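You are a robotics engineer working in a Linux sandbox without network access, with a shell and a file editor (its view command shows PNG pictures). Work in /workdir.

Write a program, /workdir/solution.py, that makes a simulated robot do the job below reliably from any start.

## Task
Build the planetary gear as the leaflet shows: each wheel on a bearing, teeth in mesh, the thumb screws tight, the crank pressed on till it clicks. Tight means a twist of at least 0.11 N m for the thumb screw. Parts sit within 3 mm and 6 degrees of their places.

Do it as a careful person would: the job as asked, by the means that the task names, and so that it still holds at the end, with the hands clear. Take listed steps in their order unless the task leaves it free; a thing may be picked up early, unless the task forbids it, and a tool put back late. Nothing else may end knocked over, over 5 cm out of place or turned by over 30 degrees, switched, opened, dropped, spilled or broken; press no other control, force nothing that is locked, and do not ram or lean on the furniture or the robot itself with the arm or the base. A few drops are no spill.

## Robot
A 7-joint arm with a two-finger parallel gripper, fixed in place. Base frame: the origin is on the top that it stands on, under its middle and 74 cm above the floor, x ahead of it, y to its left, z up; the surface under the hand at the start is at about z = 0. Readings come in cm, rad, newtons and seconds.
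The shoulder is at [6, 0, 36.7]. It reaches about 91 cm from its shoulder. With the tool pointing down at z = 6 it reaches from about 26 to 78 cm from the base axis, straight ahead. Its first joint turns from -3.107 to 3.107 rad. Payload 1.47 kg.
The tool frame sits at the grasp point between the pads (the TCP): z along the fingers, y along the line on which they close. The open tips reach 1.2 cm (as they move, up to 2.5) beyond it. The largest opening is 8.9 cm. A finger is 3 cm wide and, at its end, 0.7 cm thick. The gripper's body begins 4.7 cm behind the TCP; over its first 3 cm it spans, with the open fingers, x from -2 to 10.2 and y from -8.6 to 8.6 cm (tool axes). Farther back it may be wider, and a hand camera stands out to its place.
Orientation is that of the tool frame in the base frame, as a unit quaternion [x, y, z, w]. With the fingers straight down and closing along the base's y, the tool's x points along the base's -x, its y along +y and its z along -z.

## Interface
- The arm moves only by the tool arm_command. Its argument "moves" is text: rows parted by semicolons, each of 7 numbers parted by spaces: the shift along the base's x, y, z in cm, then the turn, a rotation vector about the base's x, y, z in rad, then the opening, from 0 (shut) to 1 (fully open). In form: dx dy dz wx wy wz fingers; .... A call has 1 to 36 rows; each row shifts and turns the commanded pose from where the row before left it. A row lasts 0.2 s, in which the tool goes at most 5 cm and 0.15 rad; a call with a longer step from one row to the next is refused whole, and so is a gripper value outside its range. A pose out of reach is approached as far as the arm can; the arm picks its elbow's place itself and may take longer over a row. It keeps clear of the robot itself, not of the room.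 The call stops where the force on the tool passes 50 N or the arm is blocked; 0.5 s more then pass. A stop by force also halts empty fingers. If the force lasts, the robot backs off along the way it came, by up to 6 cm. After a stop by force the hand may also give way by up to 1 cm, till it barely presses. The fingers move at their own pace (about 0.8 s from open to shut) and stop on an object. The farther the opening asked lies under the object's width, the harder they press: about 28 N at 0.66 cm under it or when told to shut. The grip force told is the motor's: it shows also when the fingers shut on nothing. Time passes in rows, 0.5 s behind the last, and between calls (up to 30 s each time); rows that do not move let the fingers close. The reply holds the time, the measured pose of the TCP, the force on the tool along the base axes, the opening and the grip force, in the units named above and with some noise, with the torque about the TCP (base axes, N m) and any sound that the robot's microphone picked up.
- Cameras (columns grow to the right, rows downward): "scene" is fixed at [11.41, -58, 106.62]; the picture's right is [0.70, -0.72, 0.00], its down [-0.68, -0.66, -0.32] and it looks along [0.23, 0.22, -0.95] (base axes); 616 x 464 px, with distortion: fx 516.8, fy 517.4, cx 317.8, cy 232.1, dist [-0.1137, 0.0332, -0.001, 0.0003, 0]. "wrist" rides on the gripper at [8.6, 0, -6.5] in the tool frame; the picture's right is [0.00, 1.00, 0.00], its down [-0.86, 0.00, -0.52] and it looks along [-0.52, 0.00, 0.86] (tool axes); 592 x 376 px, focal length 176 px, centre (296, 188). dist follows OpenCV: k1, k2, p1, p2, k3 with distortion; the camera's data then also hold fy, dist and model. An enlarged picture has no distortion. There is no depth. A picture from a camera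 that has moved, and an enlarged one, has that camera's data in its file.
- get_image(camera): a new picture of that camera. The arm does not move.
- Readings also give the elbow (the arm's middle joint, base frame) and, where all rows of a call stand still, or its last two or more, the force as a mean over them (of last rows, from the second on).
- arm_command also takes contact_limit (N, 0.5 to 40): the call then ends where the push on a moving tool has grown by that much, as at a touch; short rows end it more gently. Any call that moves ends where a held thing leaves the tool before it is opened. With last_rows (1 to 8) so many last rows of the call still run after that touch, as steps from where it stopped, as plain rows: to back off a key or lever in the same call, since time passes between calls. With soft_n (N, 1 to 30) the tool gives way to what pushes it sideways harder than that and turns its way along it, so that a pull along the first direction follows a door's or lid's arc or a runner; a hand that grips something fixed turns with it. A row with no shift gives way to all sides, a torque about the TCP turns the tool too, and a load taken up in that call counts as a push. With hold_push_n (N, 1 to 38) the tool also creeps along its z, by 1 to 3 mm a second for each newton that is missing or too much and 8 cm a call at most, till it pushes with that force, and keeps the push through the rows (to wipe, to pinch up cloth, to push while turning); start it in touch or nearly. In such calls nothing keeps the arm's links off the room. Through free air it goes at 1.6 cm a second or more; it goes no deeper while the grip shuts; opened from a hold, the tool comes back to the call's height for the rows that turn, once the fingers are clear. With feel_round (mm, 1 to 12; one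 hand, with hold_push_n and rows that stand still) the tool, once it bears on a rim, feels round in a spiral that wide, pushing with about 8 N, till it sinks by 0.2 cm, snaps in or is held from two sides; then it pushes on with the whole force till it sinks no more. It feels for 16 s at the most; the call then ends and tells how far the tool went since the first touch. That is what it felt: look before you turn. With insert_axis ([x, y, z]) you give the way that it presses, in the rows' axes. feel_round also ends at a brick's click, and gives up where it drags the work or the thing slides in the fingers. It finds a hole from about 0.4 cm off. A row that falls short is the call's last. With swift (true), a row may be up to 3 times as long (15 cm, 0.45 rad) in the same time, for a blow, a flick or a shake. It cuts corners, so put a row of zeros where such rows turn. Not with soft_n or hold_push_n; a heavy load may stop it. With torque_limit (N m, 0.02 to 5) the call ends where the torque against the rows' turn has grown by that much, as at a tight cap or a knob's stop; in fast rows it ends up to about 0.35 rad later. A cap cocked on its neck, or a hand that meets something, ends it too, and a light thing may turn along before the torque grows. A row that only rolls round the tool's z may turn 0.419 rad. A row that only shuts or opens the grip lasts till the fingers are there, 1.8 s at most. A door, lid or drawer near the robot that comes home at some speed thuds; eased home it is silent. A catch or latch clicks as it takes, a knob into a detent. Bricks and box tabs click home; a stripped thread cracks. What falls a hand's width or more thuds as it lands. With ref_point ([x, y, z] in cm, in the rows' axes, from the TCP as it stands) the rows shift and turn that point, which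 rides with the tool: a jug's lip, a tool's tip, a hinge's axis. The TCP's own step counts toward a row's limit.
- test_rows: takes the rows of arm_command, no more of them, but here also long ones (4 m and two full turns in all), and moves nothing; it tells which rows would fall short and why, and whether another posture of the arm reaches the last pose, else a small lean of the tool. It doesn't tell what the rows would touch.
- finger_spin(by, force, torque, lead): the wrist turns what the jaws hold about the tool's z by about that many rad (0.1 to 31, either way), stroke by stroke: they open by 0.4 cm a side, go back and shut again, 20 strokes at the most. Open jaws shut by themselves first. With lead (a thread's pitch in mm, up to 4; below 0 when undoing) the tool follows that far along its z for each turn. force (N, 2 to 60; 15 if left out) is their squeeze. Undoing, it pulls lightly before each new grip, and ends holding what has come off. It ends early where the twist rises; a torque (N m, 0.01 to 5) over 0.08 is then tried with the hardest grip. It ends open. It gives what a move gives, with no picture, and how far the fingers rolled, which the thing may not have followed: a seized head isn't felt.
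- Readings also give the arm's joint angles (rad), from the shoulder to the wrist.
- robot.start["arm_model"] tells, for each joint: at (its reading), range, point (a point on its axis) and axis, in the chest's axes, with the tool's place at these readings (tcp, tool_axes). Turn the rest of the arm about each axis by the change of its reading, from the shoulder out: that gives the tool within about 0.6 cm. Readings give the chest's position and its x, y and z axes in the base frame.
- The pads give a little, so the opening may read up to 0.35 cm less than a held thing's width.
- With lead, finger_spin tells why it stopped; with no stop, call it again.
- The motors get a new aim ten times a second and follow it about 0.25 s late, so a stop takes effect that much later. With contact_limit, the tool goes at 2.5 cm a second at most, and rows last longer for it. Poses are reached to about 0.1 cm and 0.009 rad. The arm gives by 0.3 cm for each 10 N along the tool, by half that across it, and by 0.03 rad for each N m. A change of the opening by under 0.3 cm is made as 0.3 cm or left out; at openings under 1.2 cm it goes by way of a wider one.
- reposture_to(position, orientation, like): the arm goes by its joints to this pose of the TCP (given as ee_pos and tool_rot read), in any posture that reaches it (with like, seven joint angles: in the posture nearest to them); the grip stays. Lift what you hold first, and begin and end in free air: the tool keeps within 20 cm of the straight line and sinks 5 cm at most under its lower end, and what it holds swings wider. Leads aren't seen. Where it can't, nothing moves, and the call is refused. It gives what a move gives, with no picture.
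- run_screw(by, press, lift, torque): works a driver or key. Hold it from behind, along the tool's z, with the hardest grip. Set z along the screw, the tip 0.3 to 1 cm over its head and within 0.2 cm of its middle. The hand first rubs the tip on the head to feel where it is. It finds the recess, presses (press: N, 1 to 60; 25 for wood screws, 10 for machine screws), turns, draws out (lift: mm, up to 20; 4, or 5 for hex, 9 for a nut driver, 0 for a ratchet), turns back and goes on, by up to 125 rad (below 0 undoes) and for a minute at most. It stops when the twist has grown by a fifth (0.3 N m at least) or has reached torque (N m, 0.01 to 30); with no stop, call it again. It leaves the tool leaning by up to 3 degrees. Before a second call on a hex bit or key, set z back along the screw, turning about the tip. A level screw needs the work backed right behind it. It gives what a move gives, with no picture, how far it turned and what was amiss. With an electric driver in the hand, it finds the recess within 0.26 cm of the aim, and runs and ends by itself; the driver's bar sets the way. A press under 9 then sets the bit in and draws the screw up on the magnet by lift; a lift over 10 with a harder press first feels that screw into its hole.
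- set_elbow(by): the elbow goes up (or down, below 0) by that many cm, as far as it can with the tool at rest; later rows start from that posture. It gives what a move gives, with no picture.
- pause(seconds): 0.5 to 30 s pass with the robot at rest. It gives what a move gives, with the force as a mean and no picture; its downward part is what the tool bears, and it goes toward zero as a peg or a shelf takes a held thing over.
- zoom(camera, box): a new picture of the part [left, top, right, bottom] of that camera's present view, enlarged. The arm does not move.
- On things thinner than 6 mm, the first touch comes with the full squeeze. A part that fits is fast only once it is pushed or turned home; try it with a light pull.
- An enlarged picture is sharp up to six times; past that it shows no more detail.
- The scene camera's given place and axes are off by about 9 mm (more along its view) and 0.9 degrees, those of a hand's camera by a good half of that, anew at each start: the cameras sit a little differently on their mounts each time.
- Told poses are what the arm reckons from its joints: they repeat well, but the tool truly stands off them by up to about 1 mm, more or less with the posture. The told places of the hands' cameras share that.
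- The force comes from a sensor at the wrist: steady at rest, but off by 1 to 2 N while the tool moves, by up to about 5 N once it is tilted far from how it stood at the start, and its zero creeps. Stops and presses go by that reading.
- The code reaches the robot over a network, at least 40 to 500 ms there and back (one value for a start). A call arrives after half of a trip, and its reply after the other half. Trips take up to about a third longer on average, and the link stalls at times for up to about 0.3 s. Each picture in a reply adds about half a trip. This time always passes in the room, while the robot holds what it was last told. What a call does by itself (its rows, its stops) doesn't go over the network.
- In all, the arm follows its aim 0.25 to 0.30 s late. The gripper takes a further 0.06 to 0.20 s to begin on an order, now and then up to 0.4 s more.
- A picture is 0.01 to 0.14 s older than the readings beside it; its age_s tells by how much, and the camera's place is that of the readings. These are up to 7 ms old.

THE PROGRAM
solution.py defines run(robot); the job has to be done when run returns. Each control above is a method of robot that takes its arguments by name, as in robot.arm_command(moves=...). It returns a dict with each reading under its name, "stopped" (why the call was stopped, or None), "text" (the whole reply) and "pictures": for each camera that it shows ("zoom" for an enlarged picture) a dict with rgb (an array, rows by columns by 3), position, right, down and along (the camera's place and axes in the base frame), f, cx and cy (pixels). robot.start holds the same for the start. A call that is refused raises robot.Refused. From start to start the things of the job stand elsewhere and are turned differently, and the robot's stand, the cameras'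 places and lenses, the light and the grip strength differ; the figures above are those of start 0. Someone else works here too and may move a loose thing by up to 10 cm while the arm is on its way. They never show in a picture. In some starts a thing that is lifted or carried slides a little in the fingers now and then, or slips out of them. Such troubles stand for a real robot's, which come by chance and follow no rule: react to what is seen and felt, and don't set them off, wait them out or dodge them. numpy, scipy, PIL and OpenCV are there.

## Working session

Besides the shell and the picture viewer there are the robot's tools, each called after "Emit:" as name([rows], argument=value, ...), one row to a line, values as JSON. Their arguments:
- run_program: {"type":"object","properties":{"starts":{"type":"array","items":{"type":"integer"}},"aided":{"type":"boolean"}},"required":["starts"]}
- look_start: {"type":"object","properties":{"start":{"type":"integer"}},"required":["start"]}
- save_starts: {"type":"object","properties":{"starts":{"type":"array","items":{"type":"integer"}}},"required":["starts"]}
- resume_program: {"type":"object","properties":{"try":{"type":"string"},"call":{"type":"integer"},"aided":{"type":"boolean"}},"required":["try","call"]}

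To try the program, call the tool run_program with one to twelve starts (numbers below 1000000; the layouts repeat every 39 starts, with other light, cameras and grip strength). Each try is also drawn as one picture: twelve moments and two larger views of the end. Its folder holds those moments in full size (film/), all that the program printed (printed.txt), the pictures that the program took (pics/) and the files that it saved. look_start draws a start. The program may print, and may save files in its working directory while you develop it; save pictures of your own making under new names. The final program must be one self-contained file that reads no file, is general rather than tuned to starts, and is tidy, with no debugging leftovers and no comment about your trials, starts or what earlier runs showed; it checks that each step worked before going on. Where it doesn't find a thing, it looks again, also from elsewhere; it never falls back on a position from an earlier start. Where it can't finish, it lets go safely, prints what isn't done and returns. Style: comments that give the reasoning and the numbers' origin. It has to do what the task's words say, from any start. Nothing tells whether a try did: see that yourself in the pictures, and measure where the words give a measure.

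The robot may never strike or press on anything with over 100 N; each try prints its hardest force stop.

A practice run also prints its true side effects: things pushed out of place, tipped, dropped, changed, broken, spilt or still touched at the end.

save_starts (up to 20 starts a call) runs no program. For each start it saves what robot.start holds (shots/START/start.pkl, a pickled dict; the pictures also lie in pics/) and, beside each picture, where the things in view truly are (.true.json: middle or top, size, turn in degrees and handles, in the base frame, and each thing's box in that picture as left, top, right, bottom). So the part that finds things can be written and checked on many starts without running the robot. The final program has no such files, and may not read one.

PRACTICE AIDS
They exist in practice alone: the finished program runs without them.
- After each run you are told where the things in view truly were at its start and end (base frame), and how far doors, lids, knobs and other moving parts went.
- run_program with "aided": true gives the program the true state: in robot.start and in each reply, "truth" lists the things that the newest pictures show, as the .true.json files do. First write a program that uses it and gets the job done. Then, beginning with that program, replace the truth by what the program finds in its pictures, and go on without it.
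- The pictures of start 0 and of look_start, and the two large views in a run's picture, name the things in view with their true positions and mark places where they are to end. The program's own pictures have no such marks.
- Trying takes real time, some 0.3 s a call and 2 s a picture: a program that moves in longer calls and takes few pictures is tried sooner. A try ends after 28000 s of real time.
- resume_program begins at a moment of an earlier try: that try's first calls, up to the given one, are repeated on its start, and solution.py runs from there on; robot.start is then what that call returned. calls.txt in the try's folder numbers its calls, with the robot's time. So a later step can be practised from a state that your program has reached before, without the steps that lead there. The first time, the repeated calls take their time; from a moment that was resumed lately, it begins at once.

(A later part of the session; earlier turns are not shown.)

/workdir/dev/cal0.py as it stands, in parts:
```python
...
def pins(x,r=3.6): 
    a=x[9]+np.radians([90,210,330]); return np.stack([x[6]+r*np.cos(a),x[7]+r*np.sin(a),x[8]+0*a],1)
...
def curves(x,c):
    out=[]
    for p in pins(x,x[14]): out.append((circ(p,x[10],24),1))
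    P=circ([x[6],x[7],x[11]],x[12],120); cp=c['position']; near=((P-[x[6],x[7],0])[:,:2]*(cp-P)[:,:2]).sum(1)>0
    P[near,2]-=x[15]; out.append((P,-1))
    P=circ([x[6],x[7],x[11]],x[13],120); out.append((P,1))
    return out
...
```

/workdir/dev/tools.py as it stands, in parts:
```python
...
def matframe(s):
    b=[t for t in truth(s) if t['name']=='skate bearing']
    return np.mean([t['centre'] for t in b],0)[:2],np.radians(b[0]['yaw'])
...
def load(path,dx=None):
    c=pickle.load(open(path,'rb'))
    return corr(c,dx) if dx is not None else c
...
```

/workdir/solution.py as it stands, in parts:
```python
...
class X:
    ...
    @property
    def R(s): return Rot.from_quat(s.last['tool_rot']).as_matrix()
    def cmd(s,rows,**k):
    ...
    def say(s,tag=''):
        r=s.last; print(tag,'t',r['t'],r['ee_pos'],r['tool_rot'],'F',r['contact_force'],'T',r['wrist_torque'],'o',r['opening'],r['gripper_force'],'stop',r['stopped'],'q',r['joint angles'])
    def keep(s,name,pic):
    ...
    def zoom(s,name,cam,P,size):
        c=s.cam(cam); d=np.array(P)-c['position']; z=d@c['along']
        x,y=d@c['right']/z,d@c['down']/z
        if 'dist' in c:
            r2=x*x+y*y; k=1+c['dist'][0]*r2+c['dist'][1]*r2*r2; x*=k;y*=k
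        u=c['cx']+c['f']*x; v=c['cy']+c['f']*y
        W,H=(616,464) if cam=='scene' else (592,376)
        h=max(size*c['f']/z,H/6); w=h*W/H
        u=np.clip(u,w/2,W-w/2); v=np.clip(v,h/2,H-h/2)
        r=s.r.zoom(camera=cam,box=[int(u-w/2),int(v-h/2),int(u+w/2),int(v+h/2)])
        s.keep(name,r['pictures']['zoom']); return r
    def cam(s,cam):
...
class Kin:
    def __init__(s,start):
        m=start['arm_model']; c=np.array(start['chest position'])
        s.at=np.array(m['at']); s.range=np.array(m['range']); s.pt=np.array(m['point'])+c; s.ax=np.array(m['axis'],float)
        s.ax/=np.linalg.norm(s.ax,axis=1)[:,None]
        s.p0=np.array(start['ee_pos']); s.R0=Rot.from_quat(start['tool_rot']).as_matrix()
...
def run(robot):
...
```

View /workdir/v/a.png

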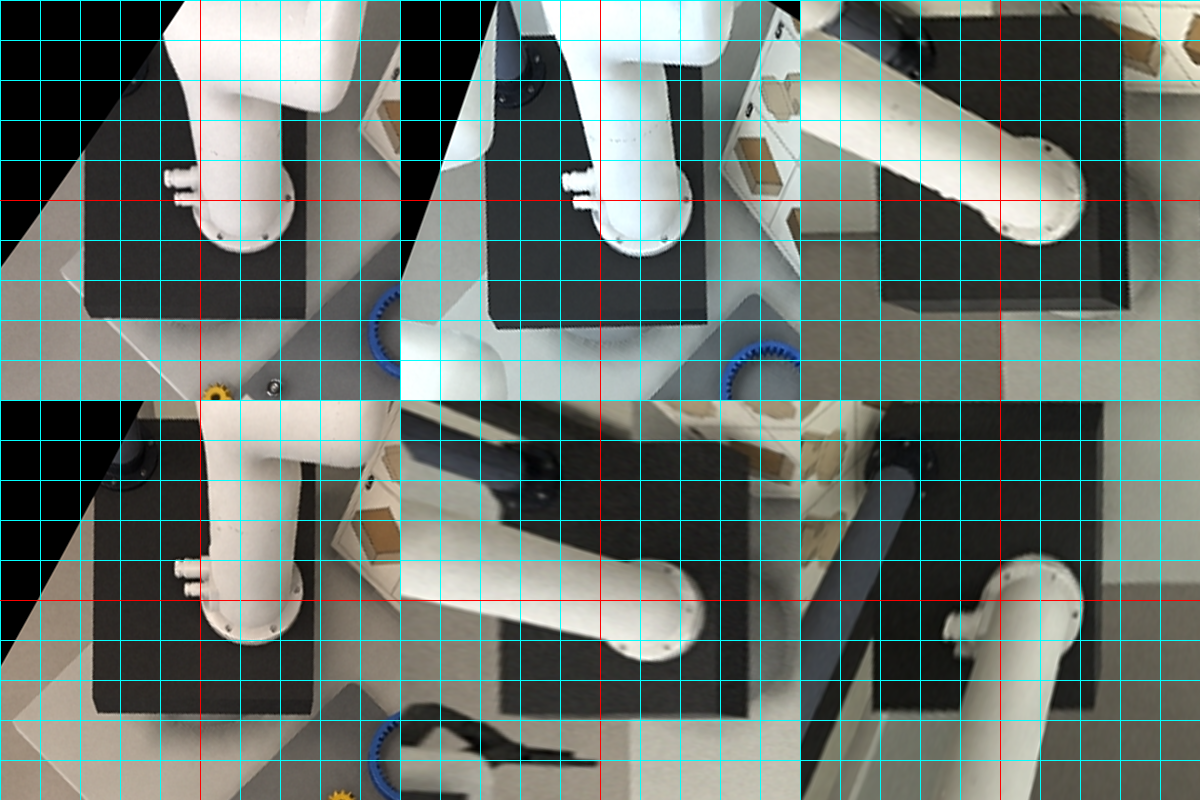

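```bash
mkdir -p /workdir/src && cd /workdir && cat > src/10_head.py <<'EOF'
"""Builds the planetary gear of the leaflet from its loose parts.

Lengths are in cm, angles in rad, forces in N. A pose is a 4 x 4 matrix in the base frame.
The sizes of the kit and of the hand were measured in enlarged pictures; where things lie
is always taken from the pictures of the present run.
"""
import functools

import cv2
import numpy as np
from scipy.optimize import least_squares
from scipy.spatial.transform import Rotation

X, Y, Z = np.eye(3)
PI = np.pi
inv = np.linalg.inv
norm = np.linalg.norm
rad = np.radians


class Trouble(Exception):
    """A step did not work; the message says what was seen or felt."""


# ---------------------------------------------------------------- poses

def shift(*offset):
    T = np.eye(4)
    T[:3, 3] = np.ravel(offset)
    return T


def turn(vector):
    T = np.eye(4)
    T[:3, :3] = cv2.Rodrigues(np.asarray(vector, float))[0]
    return T


def twist(six):
    """A small move given as three shifts and a rotation vector."""
    return shift(six[:3]) @ turn(six[3:6])


def about(point, vector):
    return shift(point) @ turn(vector) @ shift(-np.asarray(point))


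def apply(T, points):
    return np.asarray(points, float) @ T[:3, :3].T + T[:3, 3]


def rotvec(T):
    return Rotation.from_matrix(T[:3, :3]).as_rotvec()


def unit(v):
    return v / max(norm(v), 1e-9)


def wrap(angle, period=2 * PI):
    return (angle + period / 2) % period - period / 2


def heading(v):
    return np.arctan2(v[1], v[0])


def polar(radius, angle, z=0.0):
    angle = np.asarray(angle, float)
    return np.stack([radius * np.cos(angle), radius * np.sin(angle), z + 0 * angle], -1)


def angles(n, period=2 * PI):
    return np.arange(n) * period / n


def slant(T):
    """Angle between the z axis of a pose and the vertical."""
    return np.arccos(np.clip(T[2, 2], -1, 1))


def swing(a, b):
    """Rotation vector of the shortest turn from direction a to direction b."""
    axis = np.cross(a, b)
    return unit(axis) * np.arctan2(norm(axis), np.dot(a, b))


DOWN = turn(PI * Y)  # the tool with its fingers straight down


EOF
cat > src/20_kit.py <<'EOF'
# ---------------------------------------------------------------- the kit
# Kit frame: origin on the table under the centre pin, x along the mat towards the screw
# rack, y towards the single planet pin and the leaflets.

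MAT = (-31.0, 31.0, -20.5, 12.5)       # x from, x to, y from, y to
MAT_TOP = 0.8
TABLE = (-36.5, 35.0, -24.5, 17.0)     # where parts of this kit can lie
PLATE_HALF, PLATE_TOP = 7.5, 2.8
TRACK_RADII, TRACK_TOP = (5.8, 6.4), 3.0   # the white track that carries the ring gear
PIN_ANGLES = rad([90, 210, 330])
PINS = polar(3.6, PIN_ANGLES)          # pitch radii of sun and planet: 2 x 12 teeth x 3 mm / 2
PIN_TOP, PIN_HOLE = 6.64, 0.25
BEARING_PEGS = [(x, -15.0) for x in (-27.5, -22.0, -16.5, -11.0)]
SPACER_PEGS = [(x, -6.0) for x in (15.0, 20.0, 25.0)]
RACK = (13.4, 26.6, -13.9, -12.1)
RACK_SOCKETS = [(x, -13.0) for x in (15.0, 20.0, 25.0)]
RACK_TOP = 1.94
LABEL = (-30.0, -20.0, -19.9, -18.4)


def prism(outline, low, high):
    outline = np.asarray(outline, float)[:, :2]
    return np.vstack([np.c_[outline, np.full(len(outline), z)] for z in (low, high)])


def cylinder(radius, low, high, centre=(0, 0), sides=32):
    return prism(polar(radius, angles(sides))[:, :2] + np.asarray(centre)[:2], low, high)


def block(box, low, high):
    x0, x1, y0, y1 = box
    return prism([(x0, y0), (x1, y0), (x1, y1), (x0, y1)], low, high)


def inside(box, points, margin=0.0):
    x, y = points[..., 0], points[..., 1]
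    return ((x > box[0] - margin) & (x < box[1] + margin)
            & (y > box[2] - margin) & (y < box[3] + margin))


def wheel():
    """A 12-tooth wheel with a tooth along x; the teeth end in roofs that guide them into mesh."""
    flank = [(1.4, 0.2), (1.68, 0.25), (1.9, 0.18), (2.09, 0.05)]
    tooth = np.vstack([prism(flank + [(r, -w) for r, w in flank], 0.25, 1.15),
                       block((1.4, 2.09, -0.03, 0.03), 0, 1.4)])
    return [cylinder(1.45, 0, 1.4)] + [apply(turn(a * Z), tooth) for a in angles(12)]


def spoke(length, half_width, low, high):
    return np.vstack([block((0, length, -half_width, half_width), low, high),
                      cylinder(half_width, low, high, (length, 0))])


# Each part is a union of convex pieces, in a frame at the middle of its underside, z up.
SHAPES = {
    "bearing": [cylinder(1.1, 0, 0.7)],
    "planet": wheel(),
    "sun": wheel() + [cylinder(0.95, 1.4, 5.3), cylinder(0.7, 5.3, 6.6)],
    "ring": [prism([polar(r, a + s * PI / 36) for r in (5.8, 6.55) for s in (-1, 1)], 0, 1.6)
             for a in angles(36)]
            + [apply(turn(a * Z), prism([(5.12, -0.06), (5.12, 0.06), (5.85, 0.3), (5.85, -0.3)],
                                        0.25, 1.35)) for a in angles(36)],
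    "spacer": [cylinder(0.65, 0, 2.2)],
    "carrier": [cylinder(1.8, 0, 0.8)] + [apply(turn(a * Z), spoke(3.6, 1.0, 0, 0.8))
                                          for a in angles(3)],
    "screw": [cylinder(0.22, 0, 1.25), cylinder(0.6, 1.25, 1.5), cylinder(0.95, 1.5, 2.52)],
    "crank": [cylinder(1.2, 0, 1.2), block((0, 5.0, -0.65, 0.65), 0, 1.2),
              cylinder(0.8, 0, 1.2, (5.0, 0))],
}
KNOB = cylinder(0.8, 1.2, 4.1, (5.0, 0))   # black, so not part of the crank's green outline
# Hue of the coloured parts in degrees, and how far it may be off.
HUES = {"planet": (44, 11), "sun": (356, 14), "ring": (221, 25), "spacer": (40, 15),
        "carrier": (20, 11), "crank": (130, 30)}


EOF
cat > src/30_arm.py <<'EOF'
# ---------------------------------------------------------------- the hand and the arm

FULL_OPENING = 8.88
PAD_HALF, PAD_CORNER = 1.5, 0.45
# The hand camera as it is meant to sit: place in the tool frame; right, down and along.
CAMERA = shift(8.63, 0, -6.44) @ turn(-0.5439 * Y) @ turn(PI / 2 * Z)


def tip_reach(opening):
    """How far the finger tips lie beyond the TCP: they swing on links of 6.3 cm."""
    return 2.5 - 6.3 + np.sqrt(6.3 ** 2 - (opening / 2 - 0.6) ** 2)


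def box_points(x, y, z, spacing):
    axes = [np.linspace(a, b, int(abs(b - a) / spacing) + 2) for a, b in (x, y, z)]
    grid = np.stack(np.meshgrid(*axes, indexing="ij"), -1)
    shell = np.ones(grid.shape[:3], bool)
    shell[1:-1, 1:-1, 1:-1] = False
    return grid[shell]


@functools.lru_cache(maxsize=None)
def hand_points(opening):
    """Points on the fingers, and on the rest of the hand, in the tool frame."""
    y, tip = opening / 2, tip_reach(opening)
    pad = box_points((-PAD_HALF, PAD_HALF), (y, y + 0.75), (tip - 3.9, tip), 0.4)
    centre = np.c_[np.sign(pad[:, 0]) * (PAD_HALF - PAD_CORNER), pad[:, 1],
                   np.full(len(pad), tip - PAD_CORNER)]
    corner = (abs(pad[:, 0]) > PAD_HALF - PAD_CORNER) & (pad[:, 2] > tip - PAD_CORNER)
    out = (pad - centre)[corner]
    pad[corner] = centre[corner] + out * np.minimum(1, PAD_CORNER / norm(out, axis=1))[:, None]
    backing = box_points((-0.95, 0.95), (y + 0.75, y + 1.4), (tip - 4.9, tip - 1.05), 0.5)
    elbow = [np.interp(opening, (0, 4.4, FULL_OPENING), v) for v in ((5, 7, 8.4), (-3.7, -4.9, -6.9))]
    link = np.vstack([np.linspace((x, y + 1.5, tip - 4.1), (x, *elbow), 10) for x in (-0.8, 0, 0.8)])
    finger = np.vstack([pad, backing, link])
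    body = np.vstack([box_points((-2.3, 2.3), (-5.1, 5.1), (-8, -4.6), 1.5),
                      box_points((-3.8, 3.8), (-5.1, 5.1), (-25, -9), 2.5),
                      box_points((6.7, 10.3), (-1.6, 1.6), (-9.2, -5.2), 1.5),
                      box_points((-5.9, -3.5), (-2.2, 2.2), (-12, -7.7), 1.5)])
    return np.vstack([finger, finger * [1, -1, 1]]), body


class Kinematics:
    """The arm's joints, from robot.start["arm_model"]."""

    def __init__(self, start):
        model = start["arm_model"]
        self.at = np.array(model["at"])
        self.range = np.array(model["range"])
        self.points = np.array(model["point"]) + start["chest position"]
        self.axes = np.array([unit(np.array(a, float)) for a in model["axis"]])
        self.tool = told_pose(start)
        self.shoulder = self.points[0]
        self.hand_length = abs((self.tool[:3, 3] - self.points[5]) @ self.tool[:3, 2])

    def forward(self, q):
        """The tool's pose, and a point and the axis of each joint."""
        R, t = np.eye(3), np.zeros(3)
        points, axes = np.empty((7, 3)), np.empty((7, 3))
        for i in range(7):
            points[i], axes[i] = R @ self.points[i] + t, R @ self.axes[i]
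            R = R @ cv2.Rodrigues(self.axes[i] * (q[i] - self.at[i]))[0]
            t = points[i] - R @ self.points[i]
        T = shift(t)
        T[:3, :3] = R
        return T @ self.tool, points, axes

    def inverse(self, T):
        """Joint angles with the elbow straight up and some room to every limit, or None."""
        wrist = T[:3, 3] - self.hand_length * T[:3, 2] - self.shoulder
        if norm(wrist) > 72.5:   # upper arm, forearm and wrist offset in line
            return None
        q = np.array([heading(wrist), 0.6, 0, 1.8, 0, 0.8, 0])
        D = inv(self.forward(q)[0]) @ T
        q[6] = np.arctan2(D[1, 0] - D[0, 1], D[0, 0] + D[1, 1])
        free = [0, 1, 3, 4, 5, 6]
        for _ in range(40):
            now, points, axes = self.forward(q)
            spin = cv2.Rodrigues(T[:3, :3] @ now[:3, :3].T)[0].ravel()
            error = np.r_[T[:3, 3] - now[:3, 3], 25 * spin]
            if norm(error) < 0.03:
                q[[4, 6]] = wrap(q[[4, 6]])
                spare = np.minimum(q - self.range[:, 0], self.range[:, 1] - q).min()
                # Under 0.5 rad at the elbow the arm is all but stretched and cannot correct.
                return q if spare > 0.06 and q[3] > 0.5 else None
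            J = np.r_[np.cross(axes, now[:3, 3] - points).T, 25 * axes.T][:, free]
            step = J.T @ np.linalg.solve(J @ J.T + np.eye(6), error)
            q[free] += step * min(1, 0.4 / abs(step).max())
        return None

    def link_points(self, q):
        """Points on the underside of the forearm and the wrist, which are 5.5 cm in radius."""
        _, p, _ = self.forward(q)
        spine = np.vstack([np.linspace(p[3], p[4], 8), np.linspace(p[5], p[6], 3)])
        around = np.vstack([polar(5.5, angles(8), -2), [[0, 0, -5.5]]])
        return (spine[:, None] + around).reshape(-1, 3)


def told_pose(reply):
    T = shift(reply["ee_pos"])
    T[:3, :3] = Rotation.from_quat(reply["tool_rot"]).as_matrix()
    return T


class Arm:
    """The robot's controls, in poses and widths."""

    def __init__(self, robot):
        self.robot = robot
        self.reply = robot.start
        self.kin = Kinematics(robot.start)
        self.asked = FULL_OPENING
        self.bias = np.zeros(6)       # what the camera's told place adds to the tool's
        self.mount = np.zeros(6)      # how the camera truly sits on its told place
        self.gains = np.ones(3)       # white balance of the hand camera

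    @property
    def pose(self):
        T = told_pose(self.reply)
        return shift(self.bias[:3]) @ about(T[:3, 3], self.bias[3:]) @ T

    @property
    def position(self):
        return self.pose[:3, 3]

    @property
    def joints(self):
        return np.array(self.reply["joint angles"])

    @property
    def opening(self):
        return self.reply["opening"]

    @property
    def force(self):
        return np.array(self.reply["contact_force"])

    def rows(self, steps, **options):
        """Runs steps of (shift, rotation vector); returns why the arm stopped, or None."""
        fingers = float(np.clip(self.asked / FULL_OPENING, 0, 1))
        for first in range(0, len(steps), 36):
            text = ";".join(" ".join(f"{v:.4f}" for v in (*step, fingers))
                            for step in steps[first:first + 36])
            self.reply = self.robot.arm_command(moves=text, **options)
            if self.reply["stopped"]:
                return self.reply["stopped"]
        return None

    def follow(self, poses, stride=4.5, **options):
        """Goes through the poses, `stride` cm and 0.14 rad a row at most."""
        steps, last = [], self.pose
        for T in poses:
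            move, spin = T[:3, 3] - last[:3, 3], rotvec(T @ inv(last))
            count = int(max(norm(move) / stride, norm(spin) / 0.14)) + 1
            steps += [np.r_[move, spin] / count] * count
            last = T
        return self.rows(steps, **options)

    def move(self, T, stride=3.0):
        stopped = self.follow([T], stride)
        if stopped:
            raise Trouble(f"a move was stopped: {stopped}")

    def settle(self, T, tolerance=0.03):
        """Takes out what is left of the error after a move."""
        for _ in range(3):
            if norm(T[:3, 3] - self.position) < tolerance and norm(rotvec(T @ inv(self.pose))) < 0.004:
                break
            self.move(T)

    def probe(self, offset, limit, stride=0.4):
        """Goes by `offset` till the push grows by `limit`; tells whether it touched."""
        count = int(norm(offset) / stride) + 1
        step = np.r_[np.asarray(offset) / count, 0, 0, 0]
        return bool(self.rows([step] * count, contact_limit=limit))

    def grip(self, width):
        self.asked = width
        self.rows([np.zeros(6)])

    def rest(self):
        self.rows([np.zeros(6)] * 2)

    def reposture(self, T, q):
        told = about(T[:3, 3], -self.bias[3:]) @ T
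        self.reply = self.robot.reposture_to(
            position=(told[:3, 3] - self.bias[:3]).tolist(),
            orientation=Rotation.from_matrix(told[:3, :3]).as_quat().tolist(), like=q.tolist())

    def camera(self, T=None):
        """A view without a picture: what the hand camera would see with the tool at T."""
        lens = dict(self.robot.start["pictures"]["wrist"])
        told = (self.pose if T is None else T) @ CAMERA
        lens.update(right=told[:3, 0], down=told[:3, 1], along=told[:3, 2], position=told[:3, 3])
        return View(lens, self.mount)

    def zoom(self, box):
        picture = self.robot.zoom(camera="wrist", box=[int(round(v)) for v in box])["pictures"]["zoom"]
        return View(picture, self.mount, self.gains)

    def look(self, points):
        """An enlarged picture that holds the points; six times is the most that is sharp."""
        wide = self.camera()
        pixels = wide.project(points)
        low, high = pixels.min(0), pixels.max(0)
        size = wide.size * np.clip(((high - low + 4) / wide.size).max(), 1 / 6, 1)
        middle = np.clip((low + high) / 2, size / 2, wide.size - size / 2)
        return self.zoom(np.r_[middle - size / 2, middle + size / 2])


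EOF
cat > src/40_view.py <<'EOF'
# ---------------------------------------------------------------- pictures

class View:
    """A picture with its camera. Pixel coordinates count from the picture's corner."""

    def __init__(self, picture, mount=np.zeros(6), gains=np.ones(3)):
        self.picture, self.gains = picture, gains
        self.told = shift(picture["position"])
        self.told[:3, :3] = np.stack([picture[k] for k in ("right", "down", "along")], 1)
        self.size = np.array(picture["rgb"].shape[1::-1], float)
        self.focal = np.array([picture["f"], picture.get("fy", picture["f"])])
        self.centre = np.array([picture["cx"], picture["cy"]])
        self.correct(mount)

    def correct(self, mount):
        self.camera = self.told @ twist(mount)
        self.eye = self.camera[:3, 3]

    def project(self, points):
        p = (np.asarray(points, float) - self.eye) @ self.camera[:3, :3]
        xy = p[..., :2] / np.maximum(p[..., 2:], 1e-3)
        if "dist" in self.picture:
            k1, k2 = self.picture["dist"][:2]
            r2 = np.minimum((xy ** 2).sum(-1, keepdims=True), 1.0)
            xy = xy * (1 + k1 * r2 + k2 * r2 ** 2)
        return self.centre + self.focal * xy

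    def ray(self, pixel):
        return unit(self.camera[:3, :3] @ np.r_[(pixel - self.centre) / self.focal, 1])

    def holds(self, pixels, margin=2):
        return ((pixels > margin) & (pixels < self.size - margin)).all(-1)

    def scale(self, point):
        """Pixels to the cm at a point."""
        return self.focal[0] / ((point - self.eye) @ self.camera[:3, 2])

    @functools.cached_property
    def rgb(self):
        balanced = (self.picture["rgb"] * self.gains).astype(np.float32)
        return cv2.GaussianBlur(balanced, (0, 0), 0.6)

    @functools.cached_property
    def light(self):
        return log_light(self.rgb)

    def from_above(self, image, frame, box, z, cell):
        """The image laid on the plane z of a frame (rows along y), and where it is known."""
        pixels = self.project(apply(frame, plane_grid(box, z, cell)))
        return sample(image, pixels), self.holds(pixels)


def plane_grid(box, z, cell):
    x, y = np.meshgrid(np.arange(box[0], box[1], cell), np.arange(box[2], box[3], cell))
    return np.stack([x, y, np.full(x.shape, z)], -1)


def sample(image, pixels):
    at = np.clip(pixels - 0.5, -1e4, 1e4).astype(np.float32)
    return cv2.remap(image, at[..., 0], at[..., 1], cv2.INTER_LINEAR, borderMode=cv2.BORDER_REPLICATE)


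def log_light(rgb):
    """Brightness on a scale on which contrasts do not depend on the exposure."""
    return np.log(rgb.mean(-1) + 12).astype(np.float32)


def colourfulness(rgb, kind):
    """Saturation where the hue is that of the part, falling to zero for other hues."""
    r, g, b = np.moveaxis(rgb, -1, 0)
    u, v = r - (g + b) / 2, (g - b) * 0.866
    hue, spread = HUES[kind]
    off = abs(wrap(np.arctan2(v, u) - rad(hue))) / rad(spread)
    return (np.hypot(u, v) / (rgb.max(-1) + 10) * np.clip(3 - 2 * off, 0, 1)).astype(np.float32)


def find_edges(image, pixels, normals, reach, sign):
    """Along each normal, the place and height of the strongest step within `reach` pixels.

    sign is 1 where the image rises along the normal, -1 where it falls, 0 for either."""
    along = np.arange(-reach - 1.5, reach + 1.6, 0.5)
    profile = sample(image, pixels[:, None] + along[None, :, None] * normals[:, None])
    steps, along = profile[:, 4:] - profile[:, :-4], along[2:-2]
    sign = np.broadcast_to(sign, len(pixels))[:, None]
    steps = np.where(sign == 0, abs(steps), steps * sign)
    best = np.argmax(steps[:, 1:-1] * np.exp(-0.5 * (along[1:-1] / reach) ** 2), 1) + 1
    before, peak, after = (steps[np.arange(len(best)), best + k] for k in (-1, 0, 1))
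    between = np.clip(0.5 * (before - after) / np.minimum(before - 2 * peak + after, -1e-6), -1, 1)
    return pixels + (along[best] + 0.5 * between)[:, None] * normals, peak


def rim(view, T, radius, z, sign, centre=(0, 0), count=48):
    """A circle in the frame T: its points, their outward normals in the picture, and the sign."""
    points = polar(radius, angles(count), z) + (*centre[:2], 0)
    pixels = view.project(apply(T, points))
    tangents = np.roll(pixels, -1, 0) - np.roll(pixels, 1, 0)
    normals = tangents[:, ::-1] * [1, -1] / norm(tangents, axis=1, keepdims=True)
    normals *= np.sign((normals * (pixels - pixels.mean(0))).sum())
    return points, normals, np.full(count, sign)


def joined(curves):
    return [np.concatenate(column) for column in zip(*curves)]


def silhouette(view, T, pieces, zoom=1.0):
    mask = np.zeros((view.size[::-1] * zoom).astype(int), np.uint8)
    for piece in pieces:
        hull = cv2.convexHull(((view.project(apply(T, piece)) * zoom - 0.5) * 16).astype(np.int32))
        cv2.fillConvexPoly(mask, hull, 1, shift=4)
    return mask


def outline(view, T, pieces, sign=-1, spacing=4):
    """Like rim, for the outline of a union of convex pieces."""
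    points, normals = [], []
    for piece in pieces:
        pixels = view.project(apply(T, piece))
        order = cv2.convexHull(pixels.astype(np.float32), returnPoints=False).ravel()
        a, b = order, np.roll(order, -1)
        sides = pixels[b] - pixels[a]
        lengths = np.maximum(norm(sides, axis=1), 1e-6)
        ends = np.cumsum(lengths)
        at = np.arange(spacing / 2, min(ends[-1], 4000), spacing)
        side = np.searchsorted(ends, at)
        share = (1 - (ends[side] - at) / lengths[side])[:, None]
        points.append(piece[a[side]] * (1 - share) + piece[b[side]] * share)
        normals.append((sides[:, ::-1] * [1, -1] / lengths[:, None])[side])
    points, normals = np.vstack(points), np.vstack(normals)
    beyond = view.project(apply(T, points)) + 2.5 * normals
    bare = sample(silhouette(view, T, pieces), beyond[None])[0] == 0
    return points[bare], normals[bare], np.full(bare.sum(), sign)


def fit_edges(views, images, curves, place, x, spread, reaches, least_step):
    """Moves a model till its curves lie on the edges in the pictures.

    place(x) gives the model's pose and curves(view, pose) its curves. x is held to its first
    value with the standard deviations `spread`. Returns x and the share of the curves' points
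    that ended within 1.5 pixels of an edge."""
    x0, misses = np.array(x, float), np.ones(1)
    for reach in reaches:
        T, found, total = place(x), [], 0
        for view, image in zip(views, images):
            points, normals, signs = curves(view, T)
            pixels = view.project(apply(T, points))
            seen = view.holds(pixels)
            if not seen.any():
                continue
            edges, steps = find_edges(image, pixels[seen], normals[seen], reach, signs[seen])
            clear = steps > least_step
            found.append((view, points[seen][clear], edges[clear], normals[seen][clear]))
            total += seen.sum()
        if sum(len(f[1]) for f in found) < 12:
            return x, 0.0

        def distances(x):
            T = place(x)
            return np.concatenate([((v.project(apply(T, p)) - e) * n).sum(1) for v, p, e, n in found])

        def residuals(x):
            # Cauchy weights; neighbouring points err alike, so the prior counts threefold.
            d, soft = distances(x), max(0.7, reach / 3)
            return np.r_[np.sign(d) * soft * np.sqrt(np.log1p((d / soft) ** 2)), 3 * (x - x0) / spread]

        x = least_squares(residuals, x, x_scale=spread, max_nfev=8).x
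        misses = abs(distances(x))
    place(x)
    return x, (misses < 1.5).sum() / total


EOF
cat > src/45_findkit.py <<'EOF'
# ---------------------------------------------------------------- finding the kit

def rough_kit_frames(view):
    """Likely poses of the kit, best first: a dark mat with a lighter plate and a white track."""
    cell, world, window = 0.5, (-110, 110, -110, 110), (-36, 36, -36, 36)
    layers = []
    for z, blur in ((MAT_TOP, 8), (TRACK_TOP, 2)):
        light, known = view.from_above(view.light, np.eye(4), world, z, cell)
        layers.append(np.clip(light - cv2.GaussianBlur(light, (0, 0), blur), -0.15, 0.15) * known)
    radius = norm(plane_grid((-8, 8.1, -8, 8.1), 0, cell), axis=-1)
    track = (abs(radius - np.mean(TRACK_RADII)) < 0.35).astype(np.float32)
    beside = (abs(abs(radius - np.mean(TRACK_RADII)) - 0.9) < 0.3).astype(np.float32)
    round_score = cv2.filter2D(layers[1], -1, track / track.sum() - beside / beside.sum())
    grid, frames = plane_grid(window, 0, cell), []
    for yaw in angles(120):
        at = apply(turn(-yaw * Z), grid)
        dark = inside(MAT, at) & ~inside(MAT, at, -2.0)
        bright = inside(MAT, at, 2.0) & ~inside(MAT, at)
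        marks = inside(RACK, at) | inside(LABEL, at)
        kernel = bright / bright.sum() - dark / dark.sum() + 0.4 * marks / marks.sum()
        score = cv2.filter2D(layers[0], -1, kernel.astype(np.float32)) + round_score
        row, column = np.unravel_index(score.argmax(), score.shape)
        frames.append((score[row, column], world[0] + column * cell, world[2] + row * cell, yaw))
    best = []
    for score, x, y, yaw in sorted(frames, reverse=True):
        if all(np.hypot(x - b[1], y - b[2]) > 5 or abs(wrap(yaw - b[3])) > 0.3 for b in best):
            best.append((score, x, y, yaw))
    return [(score, shift(x, y, 0) @ turn(yaw * Z)) for score, x, y, yaw in best[:3]]


def base_curves(view, T):
    """The edges of the white track and the dark holes in the pins."""
    return joined([rim(view, T, TRACK_RADII[0], TRACK_TOP, 1, count=90),
                   rim(view, T, TRACK_RADII[1], TRACK_TOP, -1, count=90)]
                  + [rim(view, T, PIN_HOLE, PIN_TOP, 1, pin, 30) for pin in PINS])


def level(frame, x):
    """The frame moved by x, y, z and a turn about the vertical."""
    return frame @ shift(x[:3]) @ turn(x[3] * Z)


EOF
cat > build.sh <<'EOF'
#!/bin/bash
# usage: build.sh [dev files...]   (concatenates the sources; dev files are appended)
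cd /workdir; cat src/*.py > sol.py; cat sol.py "$@" > solution.py; python3 -m py_compile solution.py
EOF
chmod +x build.sh; ./build.sh; python3 - <<'EOF'
import sys,pickle,time; sys.path.insert(0,'dev'); import tools
from sol import *
np.set_printoptions(suppress=True,precision=2)
print(CAMERA)
for s in range(20):
    d=pickle.load(open(f'shots/{s}/start.pkl','rb')); o,yaw=tools.matframe(s); K=shift(*o,0)@turn(yaw*Z)@shift(19.25,15,0)
    t=time.time(); F=rough_kit_frames(View(d['pictures']['scene']))
    print(s,round(time.time()-t,1),[(round(float(sc),3),(inv(K)@T)[:2,3],round(np.degrees(rotvec(inv(K)@T)[2]))) for sc,T in F[:2]])
EOF
```

```text
[[ 0.   -0.86 -0.52  8.63]
 [ 1.    0.    0.    0.  ]
 [ 0.   -0.52  0.86 -6.44]
 [ 0.    0.    0.    1.  ]]
0 1.0 [(0.398, array([ 0.32, -0.73]), 0), (0.228, array([ 0.32, -0.73]), 177)]
1 0.9 [(0.364, array([-0.39, -0.73]), 0), (0.24, array([-0.39, -0.73]), 171)]
2 1.0 [(0.394, array([-0.09, -0.29]), 0), (0.256, array([-0.09, -0.29]), 177)]
3 1.0 [(0.318, array([-1. ,  1.2]), 0), (0.208, array([-20. ,   4.7]), 93)]
4 1.0 [(0.406, array([-0.09, -0.29]), 0), (0.267, array([-0.09, -0.29]), 177)]
5 1.1 [(0.382, array([-0.07,  0.43]), 0), (0.253, array([-0.07,  0.43]), 180)]
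6 1.0 [(0.434, array([0. , 0.7]), 0), (0.265, array([0. , 0.7]), 177)]
7 1.1 [(0.249, array([1. , 2.7]), 0), (0.209, array([-19. ,   6.2]), 180)]
8 1.1 [(0.316, array([-1.5, -0.3]), 0), (0.221, array([-1.5, -0.8]), -150)]
9 0.9 [(0.391, array([ 0.5, -1.3]), 0), (0.24, array([ 0.5, -1.3]), 171)]
10 1.0 [(0.224, array([ 0. , -1.3]), 0), (0.174, array([-46. ,   8.7]), 177)]
11 1.0 [(0.341, array([ 1. , -0.3]), 0), (0.232, array([ 1. , -0.8]), 174)]
12 1.0 [(0.437, array([0. , 1.7]), 0), (0.289, array([0. , 1.7]), 177)]
13 1.0 [(0.257, array([3.09, 0.06]), 0), (0.223, array([3.09, 0.06]), 171)]
14 1.0 [(0.361, array([1. , 0.7]), 0), (0.261, array([1. , 0.7]), 174)]
15 1.0 [(0.378, array([-0.42,  1.49]), 0), (0.229, array([-19.52,   5.03]), 90)]
16 1.0 [(0.316, array([-0.5, -1.8]), 0), (0.217, array([-0.5, -1.8]), 180)]
17 1.0 [(0.378, array([ 0.28, -1.34]), 0), (0.241, array([ 0.28, -1.34]), -177)]
18 1.0 [(0.386, array([-0.42, -0.63]), 0), (0.246, array([-0.42, -0.63]), 174)]
19 1.0 [(0.356, array([2.09, 2.45]), 0), (0.244, array([-17.71,   5.98]), -90)]
```

```bash
cd /workdir && cat > src/50_map.py <<'EOF'
# ---------------------------------------------------------------- what stands in the way

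STAND = block((-15, 15, -13.5, 23), 0, 10.5)   # the plate under the robot, in the base frame
POST = cylinder(5, 0, 90, (-10, 15))
COLUMN = cylinder(7.5, 0, 45, (6, 0))
LEAFLET_SLOPE, LEAFLET_TOP = 1.25, 25.0        # they lean back by about 45 degrees


class Heights:
    """The top of whatever stands on each square millimetre of the table.

    The hand comes from above, so a pose that is clear of this map can be reached and left
    straight up."""

    BOX, CELL = (-85, 60, -50, 60), 0.1
    AROUND = np.vstack([polar(1, angles(8)), np.zeros((1, 3))])

    def __init__(self, kit, leaflet_foot):
        """leaflet_foot(x) is the y in the kit frame at which the leaflets meet the table."""
        self.kit, self.to_kit = kit, inv(kit)
        x, y = (np.arange(a, b, self.CELL) for a, b in (self.BOX[:2], self.BOX[2:]))
        ramp = (y[:, None] - leaflet_foot(x)[None, :]) * LEAFLET_SLOPE
        self.grid = np.clip(ramp, 0, LEAFLET_TOP).astype(np.float32)
        self.add(np.eye(4), [STAND, POST, COLUMN])
        self.add(kit, [block(MAT, 0, MAT_TOP), block(RACK, 0, 1.15),
                       block(np.array([-1, 1, -1, 1]) * PLATE_HALF, 0, PLATE_TOP)]
                 + [cylinder(0.42, 0, PIN_TOP, pin) for pin in [*PINS, (0, 0)]]
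                 + [cylinder(0.6, 0, RACK_TOP, at) for at in RACK_SOCKETS]
                 + [cylinder(0.35, 0, 2.1, at) for at in BEARING_PEGS + SPACER_PEGS]
                 + [block((np.mean(TRACK_RADII) - 0.3, TRACK_RADII[1], -0.6, 0.6), 0, TRACK_TOP)
                    @ turn(a * Z)[:3, :3] for a in angles(36)])

    def cells(self, points):
        return (apply(self.to_kit, points)[..., :2] - self.BOX[::2]) / self.CELL

    def add(self, T, pieces):
        for piece in pieces:
            points = apply(T, piece)
            hull = cv2.convexHull(np.round(self.cells(points)).astype(np.int32))
            x0, y0 = np.maximum(hull.min((0, 1)), 0)
            x1, y1 = hull.max((0, 1)) + 1
            window = self.grid[y0:max(y1, 0), x0:max(x1, 0)]
            if window.size:
                layer = np.zeros_like(window)
                cv2.fillConvexPoly(layer, hull - (x0, y0), float((points[:, 2] - self.kit[2, 3]).max()))
                np.maximum(window, layer, out=window)

    def copy(self):
        other = object.__new__(Heights)
        other.__dict__.update(self.__dict__, grid=self.grid.copy())
        return other

    def gap(self, points, margin):
        """How far the points are above everything within `margin` sideways of them."""
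        cells = np.round(self.cells(points[:, None] + margin * self.AROUND)).astype(int)
        x, y = (np.clip(cells[..., i], 0, self.grid.shape[1 - i] - 1) for i in (0, 1))
        return (points[:, 2] - self.kit[2, 3] - self.grid[y, x].max(1)).min()

    def room(self, T, openings):
        """The widest of a few sideways margins that the fingers have at T; 0 if they have none."""
        fingers, body = (apply(T, np.vstack(p)) for p in zip(*(hand_points(round(o, 1)) for o in openings)))
        for margin in (1.0, 0.5, 0.25, 0.12):
            if self.gap(fingers, margin) > 0.02 and self.gap(body, 0.6 + margin) > 0.6 + margin:
                return margin
        return 0.0

    def lets_pass(self, T, opening, load):
        points = apply(T, np.vstack([*hand_points(round(opening, 1)), load]))
        return self.gap(points, 1.2) > 1.2


EOF
cat > src/60_job.py <<'EOF'
# ---------------------------------------------------------------- getting about and looking

class Workplace:
    """The arm at the table: knows the kit's frame and the obstacles, travels and takes views."""

    def __init__(self, robot):
        self.robot = robot
        self.arm = Arm(robot)
        self.kit = self.fixed = None
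        self.things = []     # every loose thing seen, as Thing
        self.built = []      # the parts in their places, as Thing
        self.held = None     # the part in the hand, as Thing with its pose in the tool frame

    def set_kit(self, kit, leaflet_foot=lambda x: np.full(len(x), 15.5)):
        self.kit = kit
        self.fixed = Heights(kit, leaflet_foot)

    def heights(self, without=None):
        heights = self.fixed.copy()
        for thing in self.things + self.built:
            if thing is not without:
                heights.add(thing.pose, thing.solid)
        return heights

    def posture(self, T, heights):
        """Joint angles for T with the forearm clear of the room, or None."""
        q = self.arm.kin.inverse(T)
        if q is None or heights.gap(self.arm.kin.link_points(q), 1.0) < 1.5:
            return None
        return q

    def travel(self, goal, without=None):
        """Up as far as the way needs, across as the joints would go, and down to the goal."""
        arm, heights = self.arm, self.heights(without)
        q = arm.kin.inverse(goal)
        if q is None:
            raise Trouble("a pose is out of reach")
        start, q0 = arm.pose, arm.joints
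        load = np.zeros((0, 3))
        if self.held:
            load = apply(self.held.pose, np.vstack(self.held.solid))[::7]
        shares = np.linspace(0, 1, 2 + int(max(norm(goal[:3, 3] - start[:3, 3]) / 4, abs(q - q0).max() / 0.13)))
        way = [arm.kin.forward(q0 + s * (q - q0))[0] for s in shares]
        first, last = way[0].copy(), way[-1].copy()
        for s, T in zip(shares, way):   # the joint model is 0.6 cm off: bend the way to its ends
            T[:3, 3] += (1 - s) * (start - first)[:3, 3] + s * (goal - last)[:3, 3]
            T[2, 3] = (1 - s) * start[2, 3] + s * goal[2, 3]
        way[0], way[-1] = start, goal
        for floor in np.arange(min(start[2, 3], goal[2, 3]), 45, 1.5):
            raised = [shift(0, 0, max(0, floor - T[2, 3])) @ T for T in way]
            if all(heights.lets_pass(T, arm.opening, load) for T in raised):
                break
        else:
            raise Trouble("no free way for the hand")
        stopped = arm.follow(raised if raised[0][2, 3] > start[2, 3] else raised[1:])
        if stopped:
            raise Trouble(f"the way was cut short: {stopped}")
        # Told poses repeat only in like postures, so a drifted elbow or wrist is set right.
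        q = arm.kin.inverse(raised[-1])
        astray = norm(arm.position - raised[-1][:3, 3]) > 0.5 or norm(rotvec(goal @ inv(arm.pose))) > 0.04
        if astray or (q is not None and abs(arm.joints - q).max() > 0.6):
            high = shift(0, 0, 6) @ raised[-1]
            q = arm.kin.inverse(high)
            if q is not None:
                arm.move(shift(0, 0, 6) @ arm.pose)
                arm.reposture(high, q)
        if norm(arm.position - goal[:3, 3]) > 0.25:
            arm.move(goal)

    def viewpoint(self, eye, points, rolls=None):
        """A tool pose that has the camera at `eye` and the points in sight above the fingers."""
        arm, heights = self.arm, self.heights()
        bearing = heading(eye - arm.kin.shoulder)
        now = -wrap(heading(arm.pose[:3, 1]) + PI / 2 - bearing)   # about the last joint's angle
        if rolls is None:
            rolls = np.r_[now, np.arange(-2.75, 2.8, 0.25)]
        options = [(abs(roll - now) + max(0, abs(roll) - 2) + 6 * abs(lean), roll, lean)
                   for roll in rolls for lean in (0, 0.25, -0.25, 0.5)]
        for _, roll, lean in sorted(options):
            T = turn(bearing * Z) @ turn(-lean * Y) @ turn((PI - roll) * Z) @ DOWN
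            T[:3, 3] = eye - T[:3, :3] @ CAMERA[:3, 3]
            view = arm.camera(T)
            pixels = view.project(points)
            if (view.holds(pixels, 6).all() and pixels[:, 1].max() < view.centre[1] + 25
                    and heights.lets_pass(T, arm.opening, np.zeros((0, 3)))
                    and self.posture(T, heights) is not None):
                return T
        return None

    def view_from(self, eyes, points, rolls=None):
        """Goes to the first of the eyes that will do; tells whether one did."""
        for eye in eyes:
            T = self.viewpoint(eye, points, rolls)
            if T is not None:
                self.travel(T)
                return True
        return False

    def find_kit(self):
        """The scene camera tells roughly where the kit is; the hand camera confirms it."""
        picture = self.robot.start["pictures"]["scene"]
        for attempt in range(3):
            for _, frame in rough_kit_frames(View(picture))[:attempt + 1]:
                self.set_kit(frame)
                if self.centre_on_base():
                    return
            self.arm.move(shift(0, 0, 40 - self.arm.position[2]) @ self.arm.pose)
            picture = self.robot.get_image(camera="scene")["pictures"]["scene"]
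        raise Trouble("the base plate was not found")

    def centre_on_base(self):
        around = apply(self.kit, polar(11, angles(12), TRACK_TOP))
        if not self.view_from([apply(self.kit, (x, -3, 30)) for x in (6, 0, -6)], around):
            return False
        view, cell, box = self.arm.look(around), 0.1, (-12, 12, -12, 12)
        light, _ = view.from_above(view.light, self.kit, box, TRACK_TOP, cell)
        off = abs(norm(plane_grid((-7.5, 7.55, -7.5, 7.55), 0, cell), axis=-1) - np.mean(TRACK_RADII))
        track, beside = off < 0.3, (off > 0.4) & (off < 0.8)
        score = cv2.filter2D(light, -1, (track / track.sum() - beside / beside.sum()).astype(np.float32))
        row, column = np.unravel_index(score.argmax(), score.shape)
        frame = self.kit @ shift(box[0] + column * cell, box[2] + row * cell, 0)
        x, share = fit_edges([view], [view.light], track_curves, lambda x: level(frame, x), np.zeros(4),
                             np.array([1, 1, 1, 0.01]), (8, 5, 3, 2), 0.03)
        if share > 0.5:
            self.set_kit(frame @ shift(x[0], x[1], 0))
        return share > 0.5

    def calibrate(self):
        """Fits the camera's seat on the hand, and the kit's pose, to views of the base plate.

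        Views with the wrist rolled fix the seat sideways, leaning ones fix it along the fingers."""
        arm, views, biases = self.arm, [], []
        centre = apply(self.kit, (0, 0, 4.0))
        bearing = heading(centre - arm.kin.shoulder)
        around = apply(self.kit, np.vstack([polar(7.4, angles(12), TRACK_TOP), PINS + PIN_TOP * Z]))
        for roll, lean, distance in ((0, 0.45, 10), (0, -0.3, 12), (1.1, 0, 9), (2.2, 0, 10),
                                     (-1.1, 0, 9), (-2.2, 0, 10)):
            T = shift(centre) @ turn((bearing + PI - roll) * Z) @ DOWN @ turn(lean * Y) @ shift(-2, 0, -distance)
            self.travel(T)
            arm.rest()
            views.append(arm.look(around))
            tool, told = views[-1].told @ inv(CAMERA), told_pose(arm.reply)
            biases.append(np.r_[tool[:3, 3] - told[:3, 3], rotvec(tool @ inv(told))])
        arm.bias = np.mean(biases, 0)
        arm.mount, kit, share = fit_camera(views, self.kit)
        if share < 0.5:
            raise Trouble("the hand camera could not be calibrated on the base plate")
        grey = np.median(np.vstack([v.picture["rgb"][::4, ::4].reshape(-1, 3) for v in views]), 0)
        arm.gains = grey.mean() / grey   # mat and plate fill these pictures, and both are grey
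        self.set_kit(kit)


EOF
python3 - <<'EOF'
import re
p='/workdir/src/45_findkit.py'; s=open(p).read()
i=s.index('def base_curves'); 
s=s[:i]+'''def track_curves(view, T):
    return joined([rim(view, T, radius, TRACK_TOP, sign, count=72)
                   for radius, sign in zip(TRACK_RADII, (1, -1))])


def pin_curves(view, T):
    return joined([rim(view, T, PIN_HOLE, PIN_TOP, 1, pin, 36) for pin in PINS])


def level(frame, x):
    """The frame moved by x, y, z and a turn about the vertical."""
    return frame @ shift(x[:3]) @ turn(x[3] * Z)


def fit_camera(views, kit):
    """The camera's seat, the kit's pose and the share of edges that agree with them."""
    lights = [view.light for view in views]
    spread = np.r_[0.5, 0.5, 0.8, 0.015, 0.015, 0.015, 1, 1, 0.1, 0.1]

    def place(x):
        for view in views:
            view.correct(x[:6])
        return level(kit, x[6:])

    def brightness_of_holes(yaw):
        holes = apply(place(x) @ turn(yaw * Z), (PINS[:, None] + polar(0.15, angles(8), PIN_TOP)))
        return sum(sample(view.light, view.project(holes)).mean() for view in views)

    x, _ = fit_edges(views, lights, track_curves, place, np.zeros(10), spread, (24, 16, 10, 6, 3), 0.03)
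    kit = kit @ shift(x[6:9]) @ turn(min(np.arange(-0.2, 0.2, 0.01), key=brightness_of_holes) * Z)
    x[6:] = 0
    x, share = fit_edges(views, lights, lambda v, T: joined([track_curves(v, T), pin_curves(v, T)]),
                         place, x, spread, (4, 3, 2, 2), 0.03)
    return x[:6], place(x), share


'''
open(p,'w').write(s)
p='/workdir/src/60_job.py'; s=open(p).read()
s+='''    def survey_views(self, boxes):
        """For each box of the kit frame, four enlarged pictures from one place above it."""
        for box in boxes:
            corners = apply(self.kit, block(box, 0, 3))
            x, y = np.mean(box[:2]), np.mean(box[2:])
            eyes = [apply(self.kit, (x + dx, y, z)) for z in (31, 37) for dx in (5, -5, 9)]
            if self.view_from(eyes, corners):
                pixels = self.arm.camera().project(corners)
                low, high = pixels.min(0), pixels.max(0)
                full = self.arm.camera().size
                size = full * ((high - low + 4) / 2 / full).max()
                low = np.clip((low + high) / 2 - size + 1, 0, full - 2 * size + 2)
                yield box, [self.arm.zoom(np.r_[low + (size - 2) * k, low + (size - 2) * k + size])
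                            for k in np.ndindex(2, 2)]


'''
open(p,'w').write(s)
EOF
cat > dev/hooks.py <<'EOF'
# ---- development only
import pickle, time, sys, os
from PIL import Image
np.set_printoptions(suppress=True,precision=3,linewidth=170)
class Spy:
    def __init__(s,robot): s._r=robot; s.start=robot.start; s.Refused=robot.Refused; s.n=0; s.truth=robot.start.get('truth'); s.log=open('log.txt','w')
    def __getattr__(s,k):
        f=getattr(s._r,k)
        def g(**a):
            s.n+=1; r=f(**a)
            if r.get('truth'): s.truth=r['truth']
            if 'ee_pos' in r:
                m=a.get('moves',''); tail=r['text'].split(']]')[-1].strip().replace('\n',' | ')
                s.log.write(f"{s.n} {k} {m.count(';')+1} {dict((i,j) for i,j in a.items() if i not in('moves','like','position','orientation'))} t{r['t']} {r['ee_pos']} F{r['contact_force']} T{r['wrist_torque']} o{r['opening']} g{r['gripper_force']} q{r['joint angles']} {tail} {r.get('sound','')}\n")
            else: s.log.write(f"{s.n} {k} {a}\n")
            s.log.flush(); return r
        return g
def dump(name,obj): pickle.dump(obj,open(name+'.pkl','wb'))
def vdump(v): return dict(picture=v.picture,mount=np.r_[(inv(v.told)@v.camera)[:3,3],rotvec(inv(v.told)@v.camera)],gains=v.gains)
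EOF
cat > dev/e3.py <<'EOF'
def run(robot):
    t0=time.time(); truth=robot.start['truth']; robot=Spy(robot); w=Workplace(robot); arm=w.arm
    w.find_kit(); print('kit',w.kit[:3,3],time.time()-t0)
    w.calibrate(); print('cal',arm.mount,arm.bias,arm.gains,w.kit[:3,3],np.degrees(rotvec(w.kit)[2]),time.time()-t0)
    b=[t for t in truth if t['name']=='skate bearing']; print('bearings',apply(inv(w.kit),[t['centre'] for t in b]).mean(0))
    S=[(box,[vdump(v) for v in views]) for box,views in w.survey_views([(-37,-9,-25,20),(-14,14,-25,20),(9,42,-25,20)])]
    print('survey',len(S),time.time()-t0)
    C=[]
    sc=View(robot.start['pictures']['scene']); g,_=sc.from_above(colourfulness(sc.rgb,'crank'),w.kit,TABLE,1.5,0.2); g=cv2.GaussianBlur(g,(0,0),5); r,c=np.unravel_index(g.argmax(),g.shape)
    items=[t for t in truth if t['name']=='thumb screw' or (t['tilt']>3 and t['name']!='skate bearing') or t['name'] in('sun gear','carrier bridge')]+[dict(name='crank',centre=apply(w.kit,(TABLE[0]+c*.2,TABLE[2]+r*.2,1.6)),size=[11,0,0])]+[[t for t in truth if t['name']=='brass spacer'][0]]
    items.sort(key=lambda t:apply(inv(w.kit),t['centre'])[0],reverse=True)
    for t in items:
        c=np.array(t['centre']); r=max(t['size'])/2+0.8; pts=c+np.vstack([polar(r,angles(8)),[[0,0,t['size'][2]/2]]]); h=19 if t['name']=='sun gear' else 15.5
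        try:
            if not w.view_from([c+[0,0,h],c+[0,0,h+4],c+[0,0,h+8]],pts): print('no view',t); continue
            V=[arm.look(pts)]; e=V[0].eye; P=arm.pose
            if w.view_from([e+7*P[:3,0],e+7*P[:3,1],e-7*P[:3,1],e+7*P[:3,0]+5*Z],pts): V.append(arm.look(pts))
            C.append((t,[vdump(v) for v in V]))
        except Trouble as e: print(e)
    dump('data',dict(kit=w.kit,survey=S,close=C,truth=truth,start={k:v for k,v in robot.start.items()})); print('done',time.time()-t0)
EOF
./build.sh dev/hooks.py dev/e3.py
```

```text
(no output)
```

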